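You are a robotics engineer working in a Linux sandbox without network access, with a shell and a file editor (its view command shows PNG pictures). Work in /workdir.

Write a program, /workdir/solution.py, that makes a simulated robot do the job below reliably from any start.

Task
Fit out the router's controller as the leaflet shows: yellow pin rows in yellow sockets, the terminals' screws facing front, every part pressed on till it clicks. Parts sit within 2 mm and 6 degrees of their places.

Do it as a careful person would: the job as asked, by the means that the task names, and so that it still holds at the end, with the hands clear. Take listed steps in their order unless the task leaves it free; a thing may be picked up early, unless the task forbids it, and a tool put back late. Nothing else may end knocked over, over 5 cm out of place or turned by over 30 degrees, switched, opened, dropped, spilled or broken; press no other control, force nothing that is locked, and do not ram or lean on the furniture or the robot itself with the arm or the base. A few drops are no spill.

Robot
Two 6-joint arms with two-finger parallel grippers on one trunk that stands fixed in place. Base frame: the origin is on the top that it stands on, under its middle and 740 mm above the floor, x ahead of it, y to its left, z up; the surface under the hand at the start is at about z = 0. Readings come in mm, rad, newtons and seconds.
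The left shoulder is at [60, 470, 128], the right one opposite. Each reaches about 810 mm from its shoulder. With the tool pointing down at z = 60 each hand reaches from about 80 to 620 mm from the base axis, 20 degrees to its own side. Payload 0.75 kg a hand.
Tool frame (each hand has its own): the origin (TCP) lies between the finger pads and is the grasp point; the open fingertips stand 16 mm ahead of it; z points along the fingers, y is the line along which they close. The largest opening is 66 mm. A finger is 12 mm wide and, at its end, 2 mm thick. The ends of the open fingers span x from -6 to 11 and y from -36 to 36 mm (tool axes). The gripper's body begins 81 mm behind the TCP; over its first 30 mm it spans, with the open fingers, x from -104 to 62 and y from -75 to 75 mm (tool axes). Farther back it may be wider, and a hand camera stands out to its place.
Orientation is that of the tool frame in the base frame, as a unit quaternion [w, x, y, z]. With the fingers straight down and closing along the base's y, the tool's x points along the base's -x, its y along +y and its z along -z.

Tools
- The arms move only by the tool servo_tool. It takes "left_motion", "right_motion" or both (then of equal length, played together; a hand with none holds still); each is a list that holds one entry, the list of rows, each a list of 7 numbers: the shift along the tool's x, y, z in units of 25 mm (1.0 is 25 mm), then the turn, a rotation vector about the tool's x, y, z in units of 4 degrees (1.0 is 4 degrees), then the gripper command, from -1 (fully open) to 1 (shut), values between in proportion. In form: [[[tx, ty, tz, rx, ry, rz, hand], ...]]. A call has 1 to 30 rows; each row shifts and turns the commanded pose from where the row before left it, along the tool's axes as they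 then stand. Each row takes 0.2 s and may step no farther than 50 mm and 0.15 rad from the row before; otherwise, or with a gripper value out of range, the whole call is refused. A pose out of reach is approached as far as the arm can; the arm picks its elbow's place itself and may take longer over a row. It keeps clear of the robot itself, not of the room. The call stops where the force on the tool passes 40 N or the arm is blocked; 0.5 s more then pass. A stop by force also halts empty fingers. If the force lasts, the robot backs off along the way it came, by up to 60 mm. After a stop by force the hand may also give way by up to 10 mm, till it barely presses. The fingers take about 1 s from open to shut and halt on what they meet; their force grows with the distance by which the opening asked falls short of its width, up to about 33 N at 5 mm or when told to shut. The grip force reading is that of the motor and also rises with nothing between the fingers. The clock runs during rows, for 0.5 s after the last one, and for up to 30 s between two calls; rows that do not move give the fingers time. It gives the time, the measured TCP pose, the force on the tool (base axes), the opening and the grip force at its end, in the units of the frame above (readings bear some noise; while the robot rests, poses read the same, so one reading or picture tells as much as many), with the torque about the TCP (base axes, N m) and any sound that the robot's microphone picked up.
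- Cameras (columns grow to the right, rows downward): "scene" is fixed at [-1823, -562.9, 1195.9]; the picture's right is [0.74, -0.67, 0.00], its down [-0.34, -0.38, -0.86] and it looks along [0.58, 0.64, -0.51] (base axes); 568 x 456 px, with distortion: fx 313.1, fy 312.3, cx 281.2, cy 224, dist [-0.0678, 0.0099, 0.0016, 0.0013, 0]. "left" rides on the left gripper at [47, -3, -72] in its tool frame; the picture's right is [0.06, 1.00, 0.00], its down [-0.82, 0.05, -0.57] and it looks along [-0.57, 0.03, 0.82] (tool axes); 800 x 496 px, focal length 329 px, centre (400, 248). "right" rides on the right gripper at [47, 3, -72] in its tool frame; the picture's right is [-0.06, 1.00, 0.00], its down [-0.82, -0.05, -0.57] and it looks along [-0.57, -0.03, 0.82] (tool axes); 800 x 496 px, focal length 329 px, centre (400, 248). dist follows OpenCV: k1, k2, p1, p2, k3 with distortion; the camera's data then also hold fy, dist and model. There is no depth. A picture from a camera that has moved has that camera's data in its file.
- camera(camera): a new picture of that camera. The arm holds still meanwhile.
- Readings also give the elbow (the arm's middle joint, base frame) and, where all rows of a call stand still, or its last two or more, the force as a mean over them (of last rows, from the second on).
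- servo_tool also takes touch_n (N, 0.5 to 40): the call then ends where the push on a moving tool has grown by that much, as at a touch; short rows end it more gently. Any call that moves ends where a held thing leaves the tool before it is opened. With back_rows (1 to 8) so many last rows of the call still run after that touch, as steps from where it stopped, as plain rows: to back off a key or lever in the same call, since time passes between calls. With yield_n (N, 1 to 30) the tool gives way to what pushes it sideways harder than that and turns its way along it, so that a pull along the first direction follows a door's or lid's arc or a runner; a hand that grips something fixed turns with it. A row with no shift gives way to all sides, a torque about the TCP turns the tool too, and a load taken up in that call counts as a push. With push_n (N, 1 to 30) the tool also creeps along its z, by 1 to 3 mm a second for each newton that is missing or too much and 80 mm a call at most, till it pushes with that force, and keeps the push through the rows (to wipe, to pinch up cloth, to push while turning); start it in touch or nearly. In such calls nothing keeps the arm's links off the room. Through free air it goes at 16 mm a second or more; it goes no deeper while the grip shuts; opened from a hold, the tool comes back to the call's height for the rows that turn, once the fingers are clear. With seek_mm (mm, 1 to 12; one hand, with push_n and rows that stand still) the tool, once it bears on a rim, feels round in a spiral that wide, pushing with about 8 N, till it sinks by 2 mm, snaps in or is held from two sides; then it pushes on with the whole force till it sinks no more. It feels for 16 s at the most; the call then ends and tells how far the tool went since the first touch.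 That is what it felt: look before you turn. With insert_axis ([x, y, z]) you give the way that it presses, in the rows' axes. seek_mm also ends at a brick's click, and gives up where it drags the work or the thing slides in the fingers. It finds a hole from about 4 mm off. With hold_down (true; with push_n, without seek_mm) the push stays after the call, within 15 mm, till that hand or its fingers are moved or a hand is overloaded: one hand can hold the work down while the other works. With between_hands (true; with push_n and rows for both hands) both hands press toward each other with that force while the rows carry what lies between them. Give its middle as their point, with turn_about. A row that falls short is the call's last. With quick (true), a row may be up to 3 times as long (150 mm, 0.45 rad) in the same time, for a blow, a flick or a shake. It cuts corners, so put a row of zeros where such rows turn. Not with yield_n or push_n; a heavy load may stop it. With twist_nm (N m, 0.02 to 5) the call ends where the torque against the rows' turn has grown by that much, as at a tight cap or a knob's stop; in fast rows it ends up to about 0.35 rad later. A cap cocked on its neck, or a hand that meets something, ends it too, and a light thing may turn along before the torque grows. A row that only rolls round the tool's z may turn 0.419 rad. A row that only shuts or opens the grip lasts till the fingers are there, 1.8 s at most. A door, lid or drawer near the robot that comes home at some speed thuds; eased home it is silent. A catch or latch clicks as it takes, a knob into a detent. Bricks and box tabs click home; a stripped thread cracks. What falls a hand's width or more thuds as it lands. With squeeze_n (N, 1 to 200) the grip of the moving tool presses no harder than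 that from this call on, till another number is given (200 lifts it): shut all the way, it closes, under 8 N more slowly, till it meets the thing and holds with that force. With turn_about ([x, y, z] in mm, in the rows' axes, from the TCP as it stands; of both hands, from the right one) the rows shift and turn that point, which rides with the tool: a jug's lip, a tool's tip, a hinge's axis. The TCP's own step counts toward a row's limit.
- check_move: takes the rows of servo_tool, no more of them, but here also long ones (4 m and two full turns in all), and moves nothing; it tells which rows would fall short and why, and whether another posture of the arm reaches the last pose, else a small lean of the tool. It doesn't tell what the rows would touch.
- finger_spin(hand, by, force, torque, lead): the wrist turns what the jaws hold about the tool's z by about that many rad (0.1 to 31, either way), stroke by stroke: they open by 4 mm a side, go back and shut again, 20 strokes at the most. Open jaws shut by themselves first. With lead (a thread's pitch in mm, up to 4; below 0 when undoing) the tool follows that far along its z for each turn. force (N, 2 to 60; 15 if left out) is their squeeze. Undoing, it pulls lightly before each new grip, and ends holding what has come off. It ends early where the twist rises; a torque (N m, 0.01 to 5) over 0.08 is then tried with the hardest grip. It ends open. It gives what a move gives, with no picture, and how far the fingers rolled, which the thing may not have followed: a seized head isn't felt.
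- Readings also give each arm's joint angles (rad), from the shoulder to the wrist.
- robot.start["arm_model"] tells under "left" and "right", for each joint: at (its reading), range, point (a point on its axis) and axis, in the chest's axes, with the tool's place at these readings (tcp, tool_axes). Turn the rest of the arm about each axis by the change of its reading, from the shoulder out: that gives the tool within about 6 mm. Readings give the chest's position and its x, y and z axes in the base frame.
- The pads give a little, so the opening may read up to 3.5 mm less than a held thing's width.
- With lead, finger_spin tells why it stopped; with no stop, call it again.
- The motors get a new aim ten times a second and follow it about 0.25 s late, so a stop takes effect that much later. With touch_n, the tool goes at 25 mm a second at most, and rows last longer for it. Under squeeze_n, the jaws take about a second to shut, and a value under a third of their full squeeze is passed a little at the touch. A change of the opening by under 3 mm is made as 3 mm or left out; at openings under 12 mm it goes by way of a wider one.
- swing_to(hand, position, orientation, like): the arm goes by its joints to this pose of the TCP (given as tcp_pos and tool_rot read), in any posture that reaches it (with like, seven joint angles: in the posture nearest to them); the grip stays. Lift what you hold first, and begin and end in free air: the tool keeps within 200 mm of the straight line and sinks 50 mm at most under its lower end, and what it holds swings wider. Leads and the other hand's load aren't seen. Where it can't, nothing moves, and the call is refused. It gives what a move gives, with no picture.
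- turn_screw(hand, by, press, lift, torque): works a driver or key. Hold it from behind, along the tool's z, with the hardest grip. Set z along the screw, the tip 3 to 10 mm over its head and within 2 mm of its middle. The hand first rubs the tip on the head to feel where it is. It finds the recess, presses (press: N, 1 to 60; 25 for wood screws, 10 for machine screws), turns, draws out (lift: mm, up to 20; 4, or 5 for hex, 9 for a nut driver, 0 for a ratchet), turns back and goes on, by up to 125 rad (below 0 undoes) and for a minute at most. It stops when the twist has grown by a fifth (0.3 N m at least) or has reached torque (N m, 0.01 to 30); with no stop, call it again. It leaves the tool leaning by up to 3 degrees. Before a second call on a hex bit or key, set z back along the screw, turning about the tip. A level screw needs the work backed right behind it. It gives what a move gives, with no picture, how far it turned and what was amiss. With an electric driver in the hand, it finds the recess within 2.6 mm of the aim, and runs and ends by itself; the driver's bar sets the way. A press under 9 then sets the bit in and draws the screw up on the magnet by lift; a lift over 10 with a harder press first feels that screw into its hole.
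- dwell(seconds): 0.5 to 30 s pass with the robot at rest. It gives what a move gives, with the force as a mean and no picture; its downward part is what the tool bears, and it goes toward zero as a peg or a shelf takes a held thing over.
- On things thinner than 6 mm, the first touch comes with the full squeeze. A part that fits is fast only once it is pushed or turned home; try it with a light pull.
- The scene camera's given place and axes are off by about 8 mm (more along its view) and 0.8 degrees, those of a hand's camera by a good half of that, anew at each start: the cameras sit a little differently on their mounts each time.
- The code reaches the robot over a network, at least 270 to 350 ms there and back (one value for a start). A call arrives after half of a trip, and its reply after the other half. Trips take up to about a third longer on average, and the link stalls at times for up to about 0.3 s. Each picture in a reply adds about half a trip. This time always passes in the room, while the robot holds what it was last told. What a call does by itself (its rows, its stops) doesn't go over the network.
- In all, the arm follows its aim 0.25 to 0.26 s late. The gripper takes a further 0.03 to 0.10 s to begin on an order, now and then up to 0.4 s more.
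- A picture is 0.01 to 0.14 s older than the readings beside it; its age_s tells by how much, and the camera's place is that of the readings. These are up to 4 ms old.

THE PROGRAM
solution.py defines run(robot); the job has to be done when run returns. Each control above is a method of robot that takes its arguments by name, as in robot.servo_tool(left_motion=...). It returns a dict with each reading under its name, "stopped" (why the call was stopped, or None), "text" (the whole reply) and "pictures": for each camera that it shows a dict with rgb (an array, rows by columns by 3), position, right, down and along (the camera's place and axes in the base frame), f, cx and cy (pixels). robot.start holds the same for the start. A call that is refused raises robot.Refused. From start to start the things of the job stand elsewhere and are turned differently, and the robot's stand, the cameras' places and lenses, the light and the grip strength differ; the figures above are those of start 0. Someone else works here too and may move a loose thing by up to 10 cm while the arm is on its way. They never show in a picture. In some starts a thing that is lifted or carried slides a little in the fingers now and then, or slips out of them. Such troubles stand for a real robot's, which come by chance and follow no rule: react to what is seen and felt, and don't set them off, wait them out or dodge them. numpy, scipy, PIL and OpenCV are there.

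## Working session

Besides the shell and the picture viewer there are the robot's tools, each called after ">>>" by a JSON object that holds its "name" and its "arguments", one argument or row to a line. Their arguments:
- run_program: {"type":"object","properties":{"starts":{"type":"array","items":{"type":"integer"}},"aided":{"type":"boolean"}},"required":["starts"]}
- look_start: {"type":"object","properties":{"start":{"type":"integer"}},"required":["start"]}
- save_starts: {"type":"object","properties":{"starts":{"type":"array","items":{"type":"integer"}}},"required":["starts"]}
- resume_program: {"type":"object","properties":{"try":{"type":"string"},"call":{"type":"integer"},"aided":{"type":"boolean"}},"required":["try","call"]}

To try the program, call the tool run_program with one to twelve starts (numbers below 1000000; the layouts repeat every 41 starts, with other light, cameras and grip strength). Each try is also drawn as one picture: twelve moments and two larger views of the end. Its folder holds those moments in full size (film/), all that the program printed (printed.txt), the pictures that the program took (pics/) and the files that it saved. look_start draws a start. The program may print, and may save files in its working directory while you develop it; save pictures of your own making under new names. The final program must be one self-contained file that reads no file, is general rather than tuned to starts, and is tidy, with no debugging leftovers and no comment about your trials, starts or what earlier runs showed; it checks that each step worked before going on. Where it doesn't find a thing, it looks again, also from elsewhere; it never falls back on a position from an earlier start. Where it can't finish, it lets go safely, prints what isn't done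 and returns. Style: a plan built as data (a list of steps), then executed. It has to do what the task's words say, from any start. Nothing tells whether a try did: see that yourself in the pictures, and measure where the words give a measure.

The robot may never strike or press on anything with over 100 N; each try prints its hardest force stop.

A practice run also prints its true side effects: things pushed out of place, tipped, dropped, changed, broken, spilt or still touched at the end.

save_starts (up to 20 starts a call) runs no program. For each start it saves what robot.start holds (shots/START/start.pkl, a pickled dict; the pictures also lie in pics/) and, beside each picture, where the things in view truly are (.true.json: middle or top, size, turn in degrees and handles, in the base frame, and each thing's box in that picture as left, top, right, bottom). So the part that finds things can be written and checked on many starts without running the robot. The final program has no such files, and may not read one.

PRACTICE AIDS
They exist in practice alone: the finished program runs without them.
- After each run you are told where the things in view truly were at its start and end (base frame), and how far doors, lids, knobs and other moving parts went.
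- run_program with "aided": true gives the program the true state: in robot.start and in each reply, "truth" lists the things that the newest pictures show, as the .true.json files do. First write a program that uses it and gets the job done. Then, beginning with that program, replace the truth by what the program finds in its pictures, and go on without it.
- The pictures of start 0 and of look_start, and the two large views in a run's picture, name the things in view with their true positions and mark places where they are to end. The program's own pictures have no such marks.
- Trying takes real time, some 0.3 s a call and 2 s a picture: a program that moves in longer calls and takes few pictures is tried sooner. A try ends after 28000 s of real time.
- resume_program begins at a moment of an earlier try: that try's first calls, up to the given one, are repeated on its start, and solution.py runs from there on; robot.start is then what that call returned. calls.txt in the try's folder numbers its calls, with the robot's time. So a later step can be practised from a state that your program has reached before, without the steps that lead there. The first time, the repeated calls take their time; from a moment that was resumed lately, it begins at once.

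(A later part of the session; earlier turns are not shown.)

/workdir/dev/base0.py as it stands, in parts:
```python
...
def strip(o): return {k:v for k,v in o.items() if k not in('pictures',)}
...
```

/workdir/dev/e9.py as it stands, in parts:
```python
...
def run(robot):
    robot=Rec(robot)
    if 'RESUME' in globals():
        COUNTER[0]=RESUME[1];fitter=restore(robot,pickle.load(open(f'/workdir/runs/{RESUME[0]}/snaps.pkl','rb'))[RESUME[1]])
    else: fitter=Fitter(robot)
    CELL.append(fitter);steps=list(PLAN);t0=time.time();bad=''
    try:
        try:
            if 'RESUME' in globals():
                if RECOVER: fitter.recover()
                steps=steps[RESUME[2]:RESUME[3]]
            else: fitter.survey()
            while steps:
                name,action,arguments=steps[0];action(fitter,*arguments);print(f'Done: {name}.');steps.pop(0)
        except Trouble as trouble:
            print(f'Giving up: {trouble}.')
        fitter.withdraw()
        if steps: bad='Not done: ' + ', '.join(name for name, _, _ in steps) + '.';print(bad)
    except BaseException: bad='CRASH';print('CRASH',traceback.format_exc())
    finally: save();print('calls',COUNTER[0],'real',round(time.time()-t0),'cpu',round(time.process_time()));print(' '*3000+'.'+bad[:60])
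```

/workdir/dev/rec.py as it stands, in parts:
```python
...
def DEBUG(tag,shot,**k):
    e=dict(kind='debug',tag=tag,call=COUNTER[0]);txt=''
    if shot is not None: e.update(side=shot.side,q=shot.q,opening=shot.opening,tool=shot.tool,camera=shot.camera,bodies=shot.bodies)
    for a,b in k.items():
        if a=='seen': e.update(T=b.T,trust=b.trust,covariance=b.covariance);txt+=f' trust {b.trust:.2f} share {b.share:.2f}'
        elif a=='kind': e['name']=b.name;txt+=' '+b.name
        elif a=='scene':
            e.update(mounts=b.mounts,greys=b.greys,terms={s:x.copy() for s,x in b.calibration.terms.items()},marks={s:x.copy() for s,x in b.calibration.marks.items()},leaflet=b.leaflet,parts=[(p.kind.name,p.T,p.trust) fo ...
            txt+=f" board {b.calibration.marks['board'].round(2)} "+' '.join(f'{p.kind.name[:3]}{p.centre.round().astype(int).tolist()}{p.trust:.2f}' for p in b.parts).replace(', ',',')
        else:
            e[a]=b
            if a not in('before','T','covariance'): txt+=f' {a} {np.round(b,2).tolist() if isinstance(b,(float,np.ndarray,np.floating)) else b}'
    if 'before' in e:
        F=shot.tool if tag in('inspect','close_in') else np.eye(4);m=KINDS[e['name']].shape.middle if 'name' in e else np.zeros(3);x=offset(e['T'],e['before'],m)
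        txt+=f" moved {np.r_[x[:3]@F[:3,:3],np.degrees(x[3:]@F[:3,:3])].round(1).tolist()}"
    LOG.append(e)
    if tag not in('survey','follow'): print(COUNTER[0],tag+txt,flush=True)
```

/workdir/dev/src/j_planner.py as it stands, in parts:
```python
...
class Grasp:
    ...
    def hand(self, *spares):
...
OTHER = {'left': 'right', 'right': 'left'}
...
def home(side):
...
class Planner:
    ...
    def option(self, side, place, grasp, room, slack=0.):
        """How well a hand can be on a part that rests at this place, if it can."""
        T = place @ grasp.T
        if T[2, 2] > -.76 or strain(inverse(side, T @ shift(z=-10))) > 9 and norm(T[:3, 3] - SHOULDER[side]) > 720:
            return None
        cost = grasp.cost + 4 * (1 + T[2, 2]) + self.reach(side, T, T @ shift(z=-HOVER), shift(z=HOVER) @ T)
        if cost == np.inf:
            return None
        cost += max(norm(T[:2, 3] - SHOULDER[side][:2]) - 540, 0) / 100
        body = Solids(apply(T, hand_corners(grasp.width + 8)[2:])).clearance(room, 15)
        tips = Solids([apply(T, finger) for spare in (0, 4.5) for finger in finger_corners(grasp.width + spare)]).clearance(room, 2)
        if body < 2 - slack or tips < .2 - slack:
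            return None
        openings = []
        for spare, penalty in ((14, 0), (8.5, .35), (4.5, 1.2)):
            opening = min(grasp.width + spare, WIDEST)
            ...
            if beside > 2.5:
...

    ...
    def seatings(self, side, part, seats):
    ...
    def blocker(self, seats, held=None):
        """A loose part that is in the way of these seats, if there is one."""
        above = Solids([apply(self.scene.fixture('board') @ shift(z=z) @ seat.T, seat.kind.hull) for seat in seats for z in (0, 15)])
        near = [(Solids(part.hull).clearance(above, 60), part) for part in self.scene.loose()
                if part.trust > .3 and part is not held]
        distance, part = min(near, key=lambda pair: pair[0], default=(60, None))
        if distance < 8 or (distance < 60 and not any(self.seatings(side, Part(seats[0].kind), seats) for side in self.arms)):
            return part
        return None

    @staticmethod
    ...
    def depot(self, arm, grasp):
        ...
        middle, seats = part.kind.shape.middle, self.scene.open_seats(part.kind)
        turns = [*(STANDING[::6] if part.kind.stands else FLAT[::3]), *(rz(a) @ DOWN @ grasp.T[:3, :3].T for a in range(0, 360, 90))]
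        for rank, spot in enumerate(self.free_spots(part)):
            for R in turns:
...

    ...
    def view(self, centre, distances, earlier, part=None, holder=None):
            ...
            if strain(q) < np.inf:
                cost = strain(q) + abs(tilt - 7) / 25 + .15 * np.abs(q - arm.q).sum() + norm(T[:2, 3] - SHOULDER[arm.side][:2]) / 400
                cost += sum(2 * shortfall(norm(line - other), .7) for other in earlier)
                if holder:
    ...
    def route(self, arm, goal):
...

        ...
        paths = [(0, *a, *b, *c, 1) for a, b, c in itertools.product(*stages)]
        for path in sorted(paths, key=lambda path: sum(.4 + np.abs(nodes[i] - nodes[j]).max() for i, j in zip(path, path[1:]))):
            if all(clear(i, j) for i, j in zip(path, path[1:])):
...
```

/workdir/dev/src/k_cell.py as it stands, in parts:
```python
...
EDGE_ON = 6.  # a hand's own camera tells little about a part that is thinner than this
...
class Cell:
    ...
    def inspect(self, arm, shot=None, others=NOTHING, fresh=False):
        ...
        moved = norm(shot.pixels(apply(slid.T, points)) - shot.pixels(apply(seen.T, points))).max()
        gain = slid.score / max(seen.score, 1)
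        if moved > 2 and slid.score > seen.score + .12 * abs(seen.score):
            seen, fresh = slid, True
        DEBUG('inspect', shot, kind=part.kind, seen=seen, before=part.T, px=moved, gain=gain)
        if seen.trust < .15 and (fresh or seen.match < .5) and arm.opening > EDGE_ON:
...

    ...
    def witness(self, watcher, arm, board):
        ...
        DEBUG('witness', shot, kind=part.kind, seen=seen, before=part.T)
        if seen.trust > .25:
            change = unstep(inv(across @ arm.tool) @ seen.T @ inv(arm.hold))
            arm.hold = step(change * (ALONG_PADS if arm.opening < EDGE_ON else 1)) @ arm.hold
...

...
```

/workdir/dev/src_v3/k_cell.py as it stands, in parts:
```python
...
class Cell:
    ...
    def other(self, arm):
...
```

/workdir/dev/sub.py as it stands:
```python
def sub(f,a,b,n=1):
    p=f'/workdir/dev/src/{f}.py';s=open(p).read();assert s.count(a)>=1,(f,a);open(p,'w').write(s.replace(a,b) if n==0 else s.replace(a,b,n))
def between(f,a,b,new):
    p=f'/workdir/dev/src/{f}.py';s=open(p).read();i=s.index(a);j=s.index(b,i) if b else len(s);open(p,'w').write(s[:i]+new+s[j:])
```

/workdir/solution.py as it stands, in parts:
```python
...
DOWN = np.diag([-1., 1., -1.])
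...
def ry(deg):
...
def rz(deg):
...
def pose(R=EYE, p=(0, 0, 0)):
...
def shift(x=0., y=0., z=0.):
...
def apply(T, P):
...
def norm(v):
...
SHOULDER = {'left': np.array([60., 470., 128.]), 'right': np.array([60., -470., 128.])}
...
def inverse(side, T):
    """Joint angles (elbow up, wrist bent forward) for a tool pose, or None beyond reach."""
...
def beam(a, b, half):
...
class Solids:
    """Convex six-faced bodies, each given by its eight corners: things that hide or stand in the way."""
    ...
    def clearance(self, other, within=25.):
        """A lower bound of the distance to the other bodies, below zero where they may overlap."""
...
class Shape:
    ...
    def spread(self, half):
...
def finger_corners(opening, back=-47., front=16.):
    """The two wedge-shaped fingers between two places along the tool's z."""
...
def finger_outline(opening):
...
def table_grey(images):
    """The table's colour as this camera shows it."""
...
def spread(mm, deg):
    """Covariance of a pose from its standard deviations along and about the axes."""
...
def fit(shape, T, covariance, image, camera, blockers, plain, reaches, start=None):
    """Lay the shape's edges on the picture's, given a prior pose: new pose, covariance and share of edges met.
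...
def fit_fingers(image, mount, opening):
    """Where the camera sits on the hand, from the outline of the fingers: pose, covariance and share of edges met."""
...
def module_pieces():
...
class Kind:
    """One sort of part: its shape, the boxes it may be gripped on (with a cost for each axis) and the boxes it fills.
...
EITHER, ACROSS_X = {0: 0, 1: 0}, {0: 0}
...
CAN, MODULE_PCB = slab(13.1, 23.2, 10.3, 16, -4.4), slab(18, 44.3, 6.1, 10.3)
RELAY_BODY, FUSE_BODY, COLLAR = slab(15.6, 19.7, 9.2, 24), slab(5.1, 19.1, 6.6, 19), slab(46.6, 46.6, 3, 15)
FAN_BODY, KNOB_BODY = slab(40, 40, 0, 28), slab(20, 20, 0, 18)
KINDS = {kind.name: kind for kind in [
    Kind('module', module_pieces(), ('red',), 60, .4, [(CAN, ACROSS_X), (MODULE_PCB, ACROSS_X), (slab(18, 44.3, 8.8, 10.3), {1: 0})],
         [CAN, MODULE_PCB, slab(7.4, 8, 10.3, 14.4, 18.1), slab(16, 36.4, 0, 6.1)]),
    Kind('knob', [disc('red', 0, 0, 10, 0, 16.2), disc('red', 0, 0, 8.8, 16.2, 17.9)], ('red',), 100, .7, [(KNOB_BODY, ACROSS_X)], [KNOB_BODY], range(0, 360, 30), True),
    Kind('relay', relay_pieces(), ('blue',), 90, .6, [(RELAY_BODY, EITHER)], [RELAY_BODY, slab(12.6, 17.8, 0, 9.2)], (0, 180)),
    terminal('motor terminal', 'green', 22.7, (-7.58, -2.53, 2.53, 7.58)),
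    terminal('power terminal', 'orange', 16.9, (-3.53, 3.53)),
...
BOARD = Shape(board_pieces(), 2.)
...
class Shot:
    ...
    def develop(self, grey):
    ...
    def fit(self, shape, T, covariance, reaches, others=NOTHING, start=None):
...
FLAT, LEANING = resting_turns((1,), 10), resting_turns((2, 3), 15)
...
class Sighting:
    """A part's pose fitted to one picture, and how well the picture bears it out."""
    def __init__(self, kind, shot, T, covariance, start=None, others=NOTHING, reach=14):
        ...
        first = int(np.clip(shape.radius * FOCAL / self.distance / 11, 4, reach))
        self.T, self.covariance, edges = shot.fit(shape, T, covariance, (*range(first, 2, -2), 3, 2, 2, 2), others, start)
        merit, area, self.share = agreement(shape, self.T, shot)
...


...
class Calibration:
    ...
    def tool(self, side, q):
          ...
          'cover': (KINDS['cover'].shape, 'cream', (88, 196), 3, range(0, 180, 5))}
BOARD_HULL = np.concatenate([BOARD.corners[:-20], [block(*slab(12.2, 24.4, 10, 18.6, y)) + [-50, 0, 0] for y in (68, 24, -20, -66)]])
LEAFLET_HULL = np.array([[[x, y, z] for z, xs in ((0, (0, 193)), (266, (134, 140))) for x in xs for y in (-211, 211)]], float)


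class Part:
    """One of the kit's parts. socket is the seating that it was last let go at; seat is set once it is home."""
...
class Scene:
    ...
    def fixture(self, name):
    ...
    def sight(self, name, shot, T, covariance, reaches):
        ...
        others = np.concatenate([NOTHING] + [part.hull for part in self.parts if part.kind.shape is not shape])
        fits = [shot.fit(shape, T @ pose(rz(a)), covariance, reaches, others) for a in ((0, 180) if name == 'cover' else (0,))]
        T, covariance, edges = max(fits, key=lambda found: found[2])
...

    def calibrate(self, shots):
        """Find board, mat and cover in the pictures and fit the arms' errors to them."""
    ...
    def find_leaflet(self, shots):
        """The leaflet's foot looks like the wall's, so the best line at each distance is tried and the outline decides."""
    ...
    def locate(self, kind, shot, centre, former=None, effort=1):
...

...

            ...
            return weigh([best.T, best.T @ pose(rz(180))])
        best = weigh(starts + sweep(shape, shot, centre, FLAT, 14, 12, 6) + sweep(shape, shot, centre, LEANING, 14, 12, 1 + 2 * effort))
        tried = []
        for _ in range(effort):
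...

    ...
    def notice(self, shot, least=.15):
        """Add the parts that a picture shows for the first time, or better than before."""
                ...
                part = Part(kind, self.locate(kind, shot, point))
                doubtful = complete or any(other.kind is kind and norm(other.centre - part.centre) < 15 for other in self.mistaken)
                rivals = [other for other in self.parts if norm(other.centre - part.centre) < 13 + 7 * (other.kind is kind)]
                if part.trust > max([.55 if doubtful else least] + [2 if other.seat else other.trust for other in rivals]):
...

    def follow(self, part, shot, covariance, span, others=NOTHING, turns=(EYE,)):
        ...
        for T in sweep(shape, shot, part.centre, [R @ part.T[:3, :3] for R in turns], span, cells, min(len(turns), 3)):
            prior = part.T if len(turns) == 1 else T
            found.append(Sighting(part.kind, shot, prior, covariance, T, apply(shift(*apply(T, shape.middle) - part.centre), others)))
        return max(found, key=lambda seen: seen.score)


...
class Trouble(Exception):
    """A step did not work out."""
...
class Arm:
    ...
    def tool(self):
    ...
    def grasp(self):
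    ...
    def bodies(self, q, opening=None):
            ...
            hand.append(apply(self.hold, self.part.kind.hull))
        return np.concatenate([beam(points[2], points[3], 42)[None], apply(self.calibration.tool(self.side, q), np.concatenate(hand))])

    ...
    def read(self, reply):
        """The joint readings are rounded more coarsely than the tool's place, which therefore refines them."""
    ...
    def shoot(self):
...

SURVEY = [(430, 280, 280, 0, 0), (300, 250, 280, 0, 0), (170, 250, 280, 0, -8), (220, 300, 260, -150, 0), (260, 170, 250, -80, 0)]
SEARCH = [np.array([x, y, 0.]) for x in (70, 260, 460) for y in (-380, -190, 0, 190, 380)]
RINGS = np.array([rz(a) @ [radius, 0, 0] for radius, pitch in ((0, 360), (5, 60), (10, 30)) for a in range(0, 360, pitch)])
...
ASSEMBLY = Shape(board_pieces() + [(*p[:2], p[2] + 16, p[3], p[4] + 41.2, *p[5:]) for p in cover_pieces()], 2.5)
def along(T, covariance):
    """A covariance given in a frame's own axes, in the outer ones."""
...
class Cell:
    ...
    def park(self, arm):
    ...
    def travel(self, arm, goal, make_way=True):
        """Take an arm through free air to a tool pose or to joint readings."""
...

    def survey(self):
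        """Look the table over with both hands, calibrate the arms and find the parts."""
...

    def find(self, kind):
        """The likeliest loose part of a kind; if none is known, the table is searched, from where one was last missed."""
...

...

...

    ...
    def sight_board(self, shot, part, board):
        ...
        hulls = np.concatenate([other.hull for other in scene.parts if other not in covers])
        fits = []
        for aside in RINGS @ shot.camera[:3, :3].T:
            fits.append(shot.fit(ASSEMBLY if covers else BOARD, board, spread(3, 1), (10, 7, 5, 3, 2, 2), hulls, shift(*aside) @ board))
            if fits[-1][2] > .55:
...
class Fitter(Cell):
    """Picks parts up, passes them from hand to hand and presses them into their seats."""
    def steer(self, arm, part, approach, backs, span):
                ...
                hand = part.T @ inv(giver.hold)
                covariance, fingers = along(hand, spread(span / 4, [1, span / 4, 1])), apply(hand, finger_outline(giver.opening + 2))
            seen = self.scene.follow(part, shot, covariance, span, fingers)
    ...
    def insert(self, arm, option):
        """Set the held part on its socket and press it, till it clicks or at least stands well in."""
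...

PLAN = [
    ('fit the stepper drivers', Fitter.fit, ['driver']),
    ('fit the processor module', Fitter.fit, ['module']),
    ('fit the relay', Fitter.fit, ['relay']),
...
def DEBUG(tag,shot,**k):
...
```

```bash
cd /workdir/dev; export OMP_NUM_THREADS=1 OPENBLAS_NUM_THREADS=1; cat > ed_tmp.py <<'EOF'
from sub import *
sub('k_cell','''        if seen.trust > .25:
            change''','''        if seen.trust > (.25 if arm.opening < EDGE_ON else .4):
            change''')
sub('k_cell','''        gain = slid.score / max(seen.score, 1)
''','')
sub('k_cell',', px=moved, gain=gain)',', px=moved)')
EOF
python3 ed_tmp.py; cat src/a_geo.py; sed -n 1,175p src/b_shapes.py; sed -n 1,84p src/d_models.py
```

```text
import functools
import itertools

import cv2
import numpy as np
from scipy.spatial.transform import Rotation

# ---------------------------------------------------------------- geometry (mm, rad)

EYE = np.eye(3)
UP = np.array([0., 0., 1.])
DOWN = np.diag([-1., 1., -1.])


def rot(v):
    return cv2.Rodrigues(np.asarray(v, float))[0]


def rotvec(R):
    return Rotation.from_matrix(R[:3, :3]).as_rotvec()


def rx(deg):
    return rot([np.radians(deg), 0, 0])


def ry(deg):
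    return rot([0, np.radians(deg), 0])


def rz(deg):
    return rot([0, 0, np.radians(deg)])


def pose(R=EYE, p=(0, 0, 0)):
    T = np.eye(4)
    T[:3, :3] = R[:3, :3]
    T[:3, 3] = p
    return T


def shift(x=0., y=0., z=0.):
    return pose(EYE, (x, y, z))


def inv(T):
    return pose(T[:3, :3].T, -T[:3, :3].T @ T[:3, 3])


def step(x):
    return pose(rot(x[3:6]), x[:3])


def unstep(T):
    return np.r_[T[:3, 3], rotvec(T)]


def apply(T, P):
    return np.asarray(P) @ T[:3, :3].T + T[:3, 3]


def norm(v):
    return np.linalg.norm(v, axis=-1)


def unit(v):
    return v / np.maximum(norm(v), 1e-9)[..., None]


def gap(A, B):
    """Distance (mm) and angle (degrees) between two poses."""
    return norm(A[:3, 3] - B[:3, 3]), np.degrees(norm(rotvec(A[:3, :3].T @ B[:3, :3])))


def blend(A, B, t):
    return A @ step(t * unstep(inv(A) @ B))


def square_up(R):
    u, _, vt = np.linalg.svd(R)
    return u @ vt


# ---------------------------------------------------------------- arm kinematics

SHOULDER = {'left': np.array([60., 470., 128.]), 'right': np.array([60., -470., 128.])}
UPPER, FORE, HAND = np.array([60., 0., 300.]), 300., 199.8
LOW = np.array([-3.05, -1.81, 0.04, -3.05, 0.1, -3.05])
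HIGH = np.array([3.05, 1.22, 3.1, 3.05, 2.19, 3.05])


def about_z(a):
    c, s = np.cos(a), np.sin(a)
    return np.array([[c, -s, 0], [s, c, 0], [0, 0, 1]])


def about_y(a):
    c, s = np.cos(a), np.sin(a)
    return np.array([[c, 0, s], [0, 1, 0], [-s, 0, c]])


def chain(side, q):
    """Tool pose, and a point on and the direction of each joint's axis."""
    R1 = about_z(q[0])
    R2 = R1 @ about_y(q[1])
    R3 = R2 @ about_y(q[2])
    R4 = R3 @ about_z(q[3])
    R6 = R4 @ about_y(q[4]) @ about_z(q[5])
    s = SHOULDER[side]
    e = s + R2 @ UPPER
    w = e + R3[:, 2] * FORE
    return (pose(R6, w + R6[:, 2] * HAND), np.array([s, s, e, w, w, w]),
            np.array([UP, R1[:, 1], R1[:, 1], R3[:, 2], R4[:, 1], R6[:, 2]]))


def forward(side, q):
    return chain(side, q)[0]


def inverse(side, T):
    """Joint angles (elbow up, wrist bent forward) for a tool pose, or None beyond reach."""
    d = T[:3, 3] - HAND * T[:3, 2] - SHOULDER[side]
    a, D = norm(UPPER), norm(d)
    if not 60 < D < a + FORE - 1:
        return None
    waist, lean = np.arctan2(d[1], d[0]), np.arctan2(np.hypot(d[0], d[1]), d[2])
    upper = lean - np.arccos((a * a + D * D - FORE ** 2) / (2 * a * D)) - np.arctan2(UPPER[0], UPPER[2])
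    fore = lean + np.arccos((FORE ** 2 + D * D - a * a) / (2 * FORE * D))
    W = (about_z(waist) @ about_y(fore)).T @ T[:3, :3]
    return np.array([waist, upper, fore - upper, np.arctan2(W[1, 2], W[0, 2]),
                     np.arccos(np.clip(W[2, 2], -1, 1)), np.arctan2(W[2, 1], -W[2, 0])])


# ---------------------------------------------------------------- colours

# material: hue range (degrees; None for greys), saturation range, brightness range (the table is 128)
COLOURS = {
    'table': (None, (0, .04), (64, 200)),
    'mat': ((346, 356), (.2, .35), (70, 255)),
    'board': ((203, 216), (.45, 1), (25, 170)),
    'teal': ((150, 195), (.15, .6), (35, 170)),
    'blue': ((220, 230), (.42, .8), (50, 255)),
    'green': ((105, 140), (.3, .75), (25, 220)),
    'yellow': ((40, 55), (.52, 1), (55, 255)),
    'gold': ((25, 48), (.4, 1), (50, 255)),
    'orange': ((14, 26), (.6, 1), (50, 255)),
    'red': ((359, 368), (.36, .9), (40, 255)),
    'purple': ((268, 290), (.26, .7), (30, 200)),
    'cream': ((22, 45), (.085, .17), (75, 255)),
    'black': (None, (0, .3), (0, 60)),
    'metal': (None, (0, .22), (55, 255)),
    'pins': ((25, 48), (.35, 1), (45, 255)),
    'screw': (None, (0, .3), (25, 255)),
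    'shade': (None, (0, .3), (0, 255)),
    'hole': (None, (0, 1), (0, 125)),
}
MATERIAL = {name: i for i, name in enumerate(COLOURS)}


def colour_table():
    """How well each colour (64 levels a channel) suits each material, from 0 to 1."""
    levels = np.arange(64, dtype=np.float32) * 4 + 2
    rgb = np.stack(np.meshgrid(levels, levels, levels, indexing='ij'), -1).reshape(1, -1, 3)
    hue, sat, val = cv2.cvtColor(rgb, cv2.COLOR_RGB2HSV)[0].T
    table = []
    for hues, sats, vals in COLOURS.values():
        miss = (np.maximum(np.maximum(sats[0] - sat, sat - sats[1]), 0) / (.015 + .1 * sat + 2.5 / val)) ** 2
        miss += (np.maximum(np.maximum(vals[0] - val, val - vals[1]), 0) / (6 + .08 * val)) ** 2
        if hues:
            off = np.abs((hue - np.mean(hues) + 180) % 360 - 180) - (hues[1] - hues[0]) / 2
            miss += (np.maximum(off, 0) / (1.5 + 120 / (sat * val + 12))) ** 2
        table.append(np.exp(-miss / 2))
    return np.array(table, np.float32)


SUITS = colour_table()
GROUND = SUITS[[MATERIAL[m] for m in ('table', 'mat', 'board')]].max(0)
PLAIN = [MATERIAL[m] for m in COLOURS if m not in ('metal', 'pins', 'screw', 'shade', 'hole')]
LIKELIEST = np.where(SUITS[PLAIN].max(0) > .6, np.array(PLAIN)[SUITS[PLAIN].argmax(0)], -1)
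MERIT = SUITS - .9 * GROUND - .1
MERIT[MATERIAL['pins']] = .3 + .6 * SUITS[MATERIAL['pins']] - .55 * GROUND


def colour_index(image):
    c = np.clip(image, 0, 255).astype(np.int32) >> 2
    return c[..., 0] << 12 | c[..., 1] << 6 | c[..., 2]


# ---------------------------------------------------------------- solids

CORNERS = np.array([[x, y, z] for z in (-1, 1) for x in (-1, 1) for y in (-1, 1)], float)
NOTHING = np.zeros((0, 8, 3))
FACES = np.array([[0, 1, 4], [2, 3, 6], [0, 2, 4], [1, 3, 5], [0, 1, 2], [4, 5, 6]])


def box(material, x, y, length, width, bottom, top):
    return MATERIAL[material], 0, x, y, (bottom + top) / 2, length / 2, width / 2, (top - bottom) / 2


def disc(material, x, y, radius, bottom, top):
    return MATERIAL[material], 1, x, y, (bottom + top) / 2, radius, radius, (top - bottom) / 2


def block(x, y, z):
    """The corners of a box, from its extents along the axes."""
    low, high = np.array([x, y, z], float).T
    return (low + high) / 2 + (high - low) / 2 * CORNERS


def beam(a, b, half):
    along = unit(b - a)
    across = unit(np.cross(along, UP + [1e-3, 2e-3, 0]))
    return (a + b) / 2 + CORNERS * [half, half, norm(b - a) / 2] @ np.array([across, np.cross(along, across), along])


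class Solids:
    """Convex six-faced bodies, each given by its eight corners: things that hide or stand in the way."""

    def __init__(self, corners):
        self.corners = np.reshape(corners, (-1, 8, 3))
        a, b, c = np.moveaxis(self.corners[:, FACES], 2, 0)
        normal = unit(np.cross(b - a, c - a))
        self.normal = normal * np.sign(((a - self.corners.mean(1)[:, None]) * normal).sum(2))[..., None]
        self.level = (self.normal * a).sum(2)
        self.low, self.high = self.corners.min(1), self.corners.max(1)

    def clearance(self, other, within=25.):
        """A lower bound of the distance to the other bodies, below zero where they may overlap."""
        near = ((self.low[:, None] < other.high + within) & (self.high[:, None] > other.low - within)).all(2)
        if not near.any():
            return within
        i, j = np.nonzero(near)
        gaps = np.maximum(*[((a.normal[m] @ b.corners[n].transpose(0, 2, 1)).min(2) - a.level[m]).max(1)
                            for a, m, b, n in ((self, i, other, j), (other, j, self, i))])
        close = gaps < within
        if not close.any():
            return within
        pair = self.corners[i[close]], other.corners[j[close]]
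        a, b = (corners[:, [1, 2, 4, 5, 6, 7]] - corners[:, [0, 0, 0, 1, 2, 3]] for corners in pair)
        axes = unit(np.cross(a[:, :, None], b[:, None]).reshape(-1, 36, 3) + 1e-6)
        a, b = (axes @ corners.transpose(0, 2, 1) for corners in pair)
        apart = np.maximum(a.min(2) - b.max(2), b.min(2) - a.max(2)).max(1)
        return min(float(np.maximum(gaps[close], apart).min()), within)

    def hide(self, eye, points, margin=.4):
        """Which points lie behind a body, seen from the eye."""
        if not len(points) or not len(self.corners):
            return np.zeros(len(points), bool)
        room = (self.level + margin - self.normal @ eye).T[..., None].astype(np.float32)
        rate = self.normal.transpose(1, 0, 2).astype(np.float32) @ (points - eye).T.astype(np.float32)
        t = room / np.where(np.abs(rate) < 1e-6, 1e-6, rate)
        enter, leave = np.where(rate < -1e-6, t, 0).max(0), np.where(rate < -1e-6, np.inf, t).min(0)
        return ((enter < leave) & (enter < 1 - 1.5 / norm(points - eye))).any(0)


class Shape:
    """A thing made of coloured boxes and upright cylinders, with sample points along its edges."""

    def __init__(self, pieces, spacing):
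        rows = np.array(pieces, float)
        self.material = np.append(rows[:, 0].astype(int), -1)
        self.round, self.centre, self.half = rows[:, 1] > 0, rows[:, 2:5], rows[:, 5:8]
        self.corners = self.centre[:, None] + self.half[:, None] * CORNERS
        self.points = self.corners.reshape(-1, 3)
        self.middle = (self.points.min(0) + self.points.max(0)) / 2
        self.radius = norm(self.points - self.middle).max()
        self.spacing = spacing
        samples = []
        for i, half in enumerate(self.half):
            if self.round[i]:
                for a in np.linspace(0, 2 * np.pi, int(np.clip(6.3 * half[0] / spacing, 8, 40)), endpoint=False):
                    out = np.array([np.cos(a), np.sin(a), 0])
                    samples += [(i, *(out + z * UP), *np.cross(UP, out), *out, *(z * UP)) for z in (-1, 1)]
                continue
            for k in range(3):
                for a in (EYE[k - 1], -EYE[k - 1]):
                    for b in (EYE[k - 2], -EYE[k - 2]):
                        samples += [(i, *(a + b + t * EYE[k]), *EYE[k], *a, *b) for t in self.spread(half[k])]
        samples = np.array(samples)
        self.owner = samples[:, 0].astype(int)
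        self.samples = self.centre[self.owner] + self.half[self.owner] * samples[:, 1:4]
        self.tangent, self.sides = samples[:, 4:7], samples[:, 7:].reshape(-1, 2, 3)

    def spread(self, half):
        n = int(np.clip((2 * half - .6) / self.spacing, 0, 30))
        return ((np.arange(n) + .5) * 2 / max(n, 1) - 1) * (1 - .3 / half)

    def cast(self, eye, rays):
        """For each ray: the depth at which it meets the shape, the piece (-1 for none) and the face's axis."""
        d = np.where(np.abs(rays) < 1e-9, 1e-9, rays).astype(np.float32).T
        c, h = (self.centre - eye).astype(np.float32), self.half.astype(np.float32)
        mid, spread = c.T[..., None] / d[:, None], h.T[..., None] / np.abs(d[:, None])
        r = self.round
        if r.any():
            flat = d[0] ** 2 + d[1] ** 2
            square = (h[r, :1] ** 2 - (c[r, 1:2] * d[0] - c[r, :1] * d[1]) ** 2 / flat) / flat
            mid[:2, r], spread[:2, r] = c[r, :2] @ d[:2] / flat, np.sign(square) * np.sqrt(np.abs(square))
        near = mid - spread
        enter = near.max(0)
        enter[(enter > (mid + spread).min(0)) | (enter < 0)] = np.inf
        piece, each = enter.argmin(0), np.arange(len(rays))
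        depth = enter[piece, each]
        return depth, np.where(np.isfinite(depth), piece, -1), near[:, piece, each].argmax(0)

    def outline(self, eye):
        """Points on the edges that face the eye, their directions and the pieces they belong to."""


# ---------------------------------------------------------------- the kit (board frame: x away from the robot, y left)

def board_pieces():
    pieces = [box('board', 0, 0, 123.9, 189.9, 4.4, 10), box('teal', 0, 0, 133.5, 199.4, 0, 4.4),
              box('teal', 0, 0, 59.3, 228, 0, 2.5), box('black', -5, -41, 6.3, 21.1, 10, 18.1),
              box('metal', -5, -74, 11.8, 11.8, 10, 21.5), disc('metal', -5, -74, 4.45, 21.5, 44.9),
              disc('metal', -5, -74, 3, 44.9, 57.6)]
    for y in (46, 0, -46):
        pieces += [box('yellow', 34, y + 6.35, 23, 4.1, 10, 18.1), box('black', 34, y - 6.35, 23, 4.1, 10, 18.1),
                   disc('metal', 34, y, 2.85, 10, 15.9)]
    for side, colour in ((-1, 'yellow'), (1, 'black')):
        pieces += [box(colour, -5 + side * 7.62, 8, 4.1, 40.8, 10, 18.1),
                   box('black', -5, 66 + side * 7.62, 15.3, 4.1, 10, 18.1)]
        for x in (-21, 53):
            pieces += [disc('gold', x, side * 91, 3.9, 10, 41.2), disc('gold', x, side * 91, 2.1, 41.2, 47.1)]
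    for y, long, colour in ((68, 24.35, 'green'), (24, 24.35, 'green'), (-20, 24.35, 'green'), (-66, 18.35, 'orange')):
        pieces.append(box(colour, -55.2, y, 1.8, long, 10, 18.6))
        for side in (-1, 1):
            pieces += [box(colour, -50, y + side * (long / 2 - .9), 12.2, 1.8, 10, 18.6),
                       box(colour, -44.8, y + side * (long / 4 + 1.03), 1.8, long / 2 - 2.06, 10, 18.6)]
    return pieces


def pin_rows(along, spacing, length, top, colours):
    """Two headers with their pins, running along x or y."""
    pieces = []
    for side, colour in zip((1, -1), colours):
        for material, long, wide, z in ((colour, length, 2.55, (6.1, top)), ('pins', length - 1.7, .8, (0, 6.1))):
            pieces.append(box(material, 0, side * spacing, long, wide, *z) if along == 'x'
                          else box(material, side * spacing, 0, wide, long, *z))
    return pieces


def driver_pieces():
    return (pin_rows('x', 6.35, 20.1, 8.6, ('yellow', 'black'))
            + [box('purple', 0, 0, 20.25, 15.3, 8.6, 10.17), box('yellow', 0, 7.1, 20.1, 1.1, 10.17, 10.5),
               box('metal', 0, 0, 14.2, 11.1, 10.17, 13.2), box('shade', 0, 0, 13, 10.9, 13.2, 13.3)]
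            + [box('metal', i * 3.23, 0, 1.28, 11.1, 13.2, 21.96) for i in range(-2, 3)]
            + [box('shade', i * 3.21, 0, 1.34, 10.9, 13.2, 21.85) for i in range(-2, 3)])


def module_pieces():
    return (pin_rows('y', 7.62, 38.1, 8.8, ('black', 'yellow'))
            + [box('red', 0, 0, 17.9, 44.2, 8.8, 10.27), box('yellow', -8.1, 0, 1.8, 38.1, 10.27, 10.95),
               box('metal', 0, -4.4, 13.1, 23.2, 10.27, 15.9), box('metal', 0, 18.1, 7.35, 8, 10.27, 14.4)])


def relay_pieces():
    return pin_rows('x', 7.62, 12.6, 9.3, ('black', 'black')) + [box('blue', 0, 0, 15.5, 19.6, 9.3, 23.95)]


def fuse_pieces():
    return ([box('yellow', 0, 0, 4, 19, 6.6, 16.85), box('yellow', 0, 0, 5.1, 19.1, 16.85, 19)]
            + [box('metal', 0, side * 4.6, .5, 5.3, 0, 6.6) for side in (-1, 1)])


def terminal_pieces(colour, length, screws):
    pieces = [box(colour, 0, 0, 11.85, length, 8.25, 21.85), box(colour, 0, 0, 7.6, length - 2.85, 0, 8.25),
              box(colour, 2.7, 0, 5.4, 2.3, 0, 8.25)]
    for y in screws:
        pieces += [box('black', 0, y, 4.2, 3.2, 21.8, 21.9), box('screw', -5.95, y, .3, 2.7, 13.8, 16.5)]
    return pieces


def cover_pieces():
    pieces = [box('cream', 0, 0, 87.9, 195.9, 0, 3), disc('hole', 0, 0, 16.9, 2.9, 3.05),
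              disc('hole', -21, -74, 5.1, 2.9, 3.05)]
    for side in (-1, 1):
        pieces += [box('cream', side * 21.9, 0, 2.8, 46.6, 3, 14.9), box('cream', 0, side * 21.9, 46.6, 2.8, 3, 14.9)]
        pieces += [disc('hole', x, side * 91, 2.25, 2.9, 3.05) for x in (-37, 37)]
    return pieces


class Kind:
    """One sort of part: its shape, the boxes it may be gripped on (with a cost for each axis) and the boxes it fills.

    It is spotted by a patch of its colours of at least the given area (mm2); vivid is how well its colours
    stand out at best. twins are the turns about its upright axis after which it fits its place as well.
    """

    def __init__(self, name, pieces, colours, area, vivid, pads, hull, twins=(0,), stands=False):
        self.name, self.colours, self.area, self.vivid, self.stands = name, colours, area, vivid, stands
```

```bash
cd /workdir/dev; export OMP_NUM_THREADS=1 OPENBLAS_NUM_THREADS=1; cat > head.txt <<'EOF'
"""Fit out the router's controller as its leaflet shows, with two arms and their hand cameras.

Both hands first look the table over, which also calibrates the arms. Each part is then examined closely, picked up,
passed to the other hand if it has to be turned upright, guided onto its socket by sight and pressed till it clicks.
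"""
EOF
cat > final.sh <<'EOF'
#!/bin/bash
cd /workdir/dev; cat head.txt src/[a-x]_*.py | grep -v '^ *DEBUG(' > ../solution.py; python3 -m py_compile ../solution.py; rm -rf ../__pycache__; cp ../solution.py final_solution.py; python3 lint.py ../solution.py; wc ../solution.py
EOF
chmod +x final.sh; cat > lint.py <<'EOF'
import ast,sys,re,builtins,collections
src=open(sys.argv[1]).read();tree=ast.parse(src)
loads=collections.Counter(n.id for n in ast.walk(tree) if isinstance(n,ast.Name) and isinstance(n.ctx,ast.Load))
attrs=collections.Counter(n.attr for n in ast.walk(tree) if isinstance(n,ast.Attribute) and isinstance(n.ctx,ast.Load))
top=set()
for n in tree.body:
    if isinstance(n,(ast.FunctionDef,ast.ClassDef)): names=[n.name]
    elif isinstance(n,ast.Assign): names=[x.id for t in n.targets for x in ast.walk(t) if isinstance(x,ast.Name)]
    elif isinstance(n,(ast.Import,ast.ImportFrom)): names=[a.asname or a.name for a in n.names]
    else: names=[]
    for x in names:
        if x in top: print('twice',x)
        top.add(x)
        if not loads[x] and x!='run': print('unused',x)
for c in ast.walk(tree):
    if isinstance(c,ast.ClassDef):
        for f in c.body:
            if isinstance(f,ast.FunctionDef) and not attrs[f.name] and f.name!='__init__': print('unused method',f.name)
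    if isinstance(c,ast.Attribute) and isinstance(c.ctx,ast.Store) and not attrs[c.attr]: print('unused attribute',c.attr,c.lineno)
    if isinstance(c,ast.FunctionDef):
        st={n.id for n in ast.walk(c) if isinstance(n,ast.Name) and isinstance(n.ctx,ast.Store)}|{a.arg for n in ast.walk(c) if isinstance(n,ast.arguments) for a in n.args+[x for x in [n.vararg] if x]}|{n.name for n in ast.walk(c) if isinstance(n,(ast.FunctionDef,ast.ExceptHandler)) and n is not c and n.name}
        ld={n.id for n in ast.walk(c) if isinstance(n,ast.Name) and isinstance(n.ctx,ast.Load)}
        for x in st-ld-{'_','self'}: print('unused local',c.name,x)
        if c in tree.body or any(c in k.body for k in tree.body if isinstance(k,ast.ClassDef)):
            for x in ld-st-top-set(dir(builtins)): print('undefined',c.name,x)
for i,l in enumerate(src.split('\n'),1):
    if len(l)>125: print('long',i,len(l),l.strip()[:50])
    if l!=l.rstrip(): print('trailing',i)
EOF
./final.sh
```

```text
unused LOW
unused HIGH
twice MERIT
twice MATERIAL
unused attribute covariance 821
long 633 133 Kind('module', module_pieces(), ('red',), 60, .4, 
long 635 169 Kind('knob', [disc('red', 0, 0, 10, 0, 16.2), disc
long 636 127 Kind('relay', relay_pieces(), ('blue',), 90, .6, [
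long 910 133 BOARD_HULL = np.concatenate([BOARD.corners[:-20], 
long 911 126 LEAFLET_HULL = np.array([[[x, y, z] for z, xs in (
long 985 127 fits = [shot.fit(shape, T @ pose(rz(a)), covarianc
long 1051 136 best = weigh(starts + sweep(shape, shot, centre, F
long 1099 131 doubtful = complete or any(other.kind is kind and 
long 1114 134 found.append(Sighting(part.kind, shot, prior, cova
long 1168 135 return np.concatenate([beam(points[2], points[3], 
long 1395 132 tips = Solids([apply(T, finger) for spare in (0, 4
long 1481 133 above = Solids([apply(self.scene.fixture('board') 
long 1485 126 if distance < 8 or (distance < 60 and not any(self
long 1556 133 turns = [*(STANDING[::6] if part.kind.stands else 
long 1623 133 cost = strain(q) + abs(tilt - 7) / 25 + .15 * np.a
long 1661 128 for path in sorted(paths, key=lambda path: sum(.4 
long 1681 130 SURVEY = [(430, 280, 280, 0, 0), (300, 250, 280, 0
long 1849 136 fits.append(shot.fit(ASSEMBLY if covers else BOARD
long 1933 133 covariance, fingers = along(hand, spread(span / 4,
  2249  14211 113623 ../solution.py
```

```bash
cd /workdir/dev; export OMP_NUM_THREADS=1 OPENBLAS_NUM_THREADS=1; cat > ed_tmp.py <<'EOF'
from sub import *
between('a_geo','LOW = ','\n\ndef about_z','')
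sub('f_search','self.T, self.covariance, edges =','self.T, _, edges =')
between('k_cell','    def survey(self','    def find(self','''    def overlook(self, arm, rise):
        """One hand's pictures of the table; they also show its camera's colour cast and its place on the hand."""
        scene, side, shots = self.scene, arm.side, []
        sign = np.sign(SHOULDER[side][1])
        for x, y, z, yaw, tilt in SURVEY:
            self.travel(arm, inverse(side, pose(rz(sign * yaw) @ ry(-tilt) @ DOWN, (x - rise, sign * y, z + rise))))
            shots.append(arm.shoot())
            DEBUG('survey', shots[-1])
        self.park(arm)
        scene.greys[side] = table_grey([shot.rgb for shot in shots])
        for shot in shots:
            shot.develop(scene.greys[side])
        scene.mounts[side] = fit_fingers(np.max([shot.image for shot in shots], 0), arm.mount, arm.opening)[0]
        return shots

    def survey(self):
        """Look the table over with both hands, again from higher up if need be; calibrate the arms and find the parts."""
        scene, shots = self.scene, []
        for rise in (0, 25, 50):
            try:
                for arm in sorted(self.arms.values(), key=lambda arm: -abs(arm.tool[1, 3])):
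                    self.travel(arm, shift(z=15) @ home(arm.side), False)
                shots += [shot for arm in self.arms.values() for shot in self.overlook(arm, rise)]
            except Trouble as trouble:
                print(f'Looking again: {trouble}.')
                continue
            scene.calibrate(shots)
            if scene.fixture('board') is not None:
                break
        else:
            raise Trouble('the board is not in sight')
        scene.find_leaflet(shots)
        for shot in shots:
            scene.notice(shot)
        DEBUG('surveyed', None, scene=scene)

''')
sub('m_plan',"PLAN = [\n","PLAN = [\n    ('look the table over', Fitter.survey, []),\n")
sub('x_run',"        fitter.survey()\n","")
sub('l_job','''        except Trouble as trouble:
            print(f'Backing off''','''        except (Trouble, np.linalg.LinAlgError) as trouble:
            print(f'Backing off''')
# long lines
sub('d_models',"""    Kind('module', module_pieces(), ('red',), 60, .4, [(CAN""","""    Kind('module', module_pieces(), ('red',), 60, .4,\n         [(CAN""")
sub('d_models',"""100, .7, [(KNOB_BODY""","""100, .7,\n         [(KNOB_BODY""")
sub('d_models',"""[(RELAY_BODY, EITHER)], [RELAY""","""[(RELAY_BODY, EITHER)],\n         [RELAY""")
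sub('h_scene',"""BOARD.corners[:-20], [block""","""BOARD.corners[:-20],\n                             [block""")
sub('h_scene',"""(266, (134, 140))) for x in xs""","""(266, (134, 140)))\n                          for x in xs""")
sub('h_scene',"""        fits = [shot.fit(shape, T @ pose(rz(a)), covariance, reaches, others) for a in ((0, 180) if name == 'cover' else (0,))]""","""        turns = (0, 180) if name == 'cover' else (0,)
        fits = [shot.fit(shape, T @ pose(rz(a)), covariance, reaches, others) for a in turns]""")
sub('h_scene',"""FLAT, 14, 12, 6) + sweep""","""FLAT, 14, 12, 6)\n                     + sweep""")
sub('h_scene',"""complete or any(other.kind is kind and norm(other.centre - part.centre) < 15 for other""","""complete or any(other.kind is kind and norm(other.centre - part.centre) < 15\n                                           for other""")
sub('h_scene',"""            prior = part.T if len(turns) == 1 else T
            found.append(Sighting(part.kind, shot, prior, covariance, T, apply(shift(*apply(T, shape.middle) - part.centre), others)))""","""            moved = apply(shift(*apply(T, shape.middle) - part.centre), others)
            found.append(Sighting(part.kind, shot, part.T if len(turns) == 1 else T, covariance, T, moved))""")
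sub('i_arm',"""        return np.concatenate([beam(points[2], points[3], 42)[None], apply(self.calibration.tool(self.side, q), np.concatenate(hand))])""","""        forearm = beam(points[2], points[3], 42)
        return np.concatenate([[forearm], apply(self.calibration.tool(self.side, q), np.concatenate(hand))])""")
sub('j_planner',"""        tips = Solids([apply(T, finger) for spare in (0, 4.5) for finger in finger_corners(grasp.width + spare)]).clearance(room, 2)""","""        tips = Solids([apply(T, finger_corners(grasp.width + spare)) for spare in (0, 4.5)]).clearance(room, 2)""")
sub('j_planner',"""seat.kind.hull) for seat in seats for z""","""seat.kind.hull)\n                        for seat in seats for z""")
sub('j_planner',"""        if distance < 8 or (distance < 60 and not any(self.seatings(side, Part(seats[0].kind), seats) for side in self.arms)):""","""        if distance < 8 or (distance < 60 and not any(self.seatings(side, Part(seats[0].kind), seats) for side in OTHER)):""")
sub('j_planner',"""else FLAT[::3]), *(rz""","""else FLAT[::3]),\n                 *(rz""")
sub('j_planner',""".15 * np.abs(q - arm.q).sum() + norm(T[:2, 3] - SHOULDER[arm.side][:2]) / 400""",""".15 * np.abs(q - arm.q).sum()\n                cost += norm(T[:2, 3] - SHOULDER[arm.side][:2]) / 400""")
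sub('j_planner',"""        for path in sorted(paths, key=lambda path: sum(.4 + np.abs(nodes[i] - nodes[j]).max() for i, j in zip(path, path[1:]))):""","""        paths.sort(key=lambda path: sum(.4 + np.abs(nodes[i] - nodes[j]).max() for i, j in zip(path, path[1:])))
        for path in paths:""")
sub('k_cell',"""SURVEY = [(430, 280, 280, 0, 0), (300, 250, 280, 0, 0), (170, 250, 280, 0, -8), (220, 300, 260, -150, 0), (260, 170, 250, -80, 0)]""","""SURVEY = [(430, 280, 280, 0, 0), (300, 250, 280, 0, 0), (170, 250, 280, 0, -8),
          (220, 300, 260, -150, 0), (260, 170, 250, -80, 0)]  # the left hand's x, y, z, turn and tilt""")
sub('k_cell',"""        fits = []
        for aside""","""        shape, fits = ASSEMBLY if covers else BOARD, []
        for aside""")
sub('k_cell',"shot.fit(ASSEMBLY if covers else BOARD, board, spread","shot.fit(shape, board, spread")
sub('l_job',"""                covariance, fingers = along(hand, spread(span / 4, [1, span / 4, 1])), apply(hand, finger_outline(giver.opening + 2))""","""                covariance = along(hand, spread(span / 4, [1, span / 4, 1]))
                fingers = apply(hand, finger_outline(giver.opening + 2))""")
EOF
python3 ed_tmp.py; sed -i 's/,covariance=b.covariance)/)/' rec.py; sed -i 's/steps=list(PLAN);/steps=list(PLAN[1:]);/' e9.py; sed -i 's/for side in OTHER)):/for side in self.arms)):/' src/j_planner.py; python3 - <<'EOF'
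import sys;sys.path.insert(0,'/workdir/dev')
from sub import *
sub('j_planner',"""        if distance < 8 or (distance < 60 and not any(self.seatings(side, Part(seats[0].kind), seats) for side in self.arms)):
            return part
        return None
""","""        ways = (self.seatings(side, Part(seats[0].kind), seats) for side in self.arms)
        return part if distance < 8 or (distance < 60 and not any(ways)) else None
""")
EOF
./final.sh; tail -32 ../solution.py
```

```text
twice MERIT
twice MATERIAL
  2272  14283 114367 ../solution.py


# ---------------------------------------------------------------- the plan, in the leaflet's order

PLAN = [
    ('look the table over', Fitter.survey, []),
    ('fit the stepper drivers', Fitter.fit, ['driver']),
    ('fit the processor module', Fitter.fit, ['module']),
    ('fit the relay', Fitter.fit, ['relay']),
    ('fit the fuse', Fitter.fit, ['fuse']),
    ('fit the motor terminals', Fitter.fit, ['motor terminal']),
    ('fit the power terminal', Fitter.fit, ['power terminal']),
    ('check the parts on the board', Fitter.review, []),
    ('fit the cover', Fitter.fit, ['cover']),
    ('fit the fan', Fitter.fit, ['fan']),
    ('fit the speed knob', Fitter.fit, ['knob']),
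]


def run(robot):
    fitter, steps = Fitter(robot), list(PLAN)
    try:
        while steps:
            name, action, arguments = steps[0]
            action(fitter, *arguments)
            print(f'Done: {name}.')
            steps.pop(0)
    except Trouble as trouble:
        print(f'Giving up: {trouble}.')
    fitter.withdraw()
    if steps:
        print('Not done: ' + ', '.join(name for name, _, _ in steps) + '.')
```

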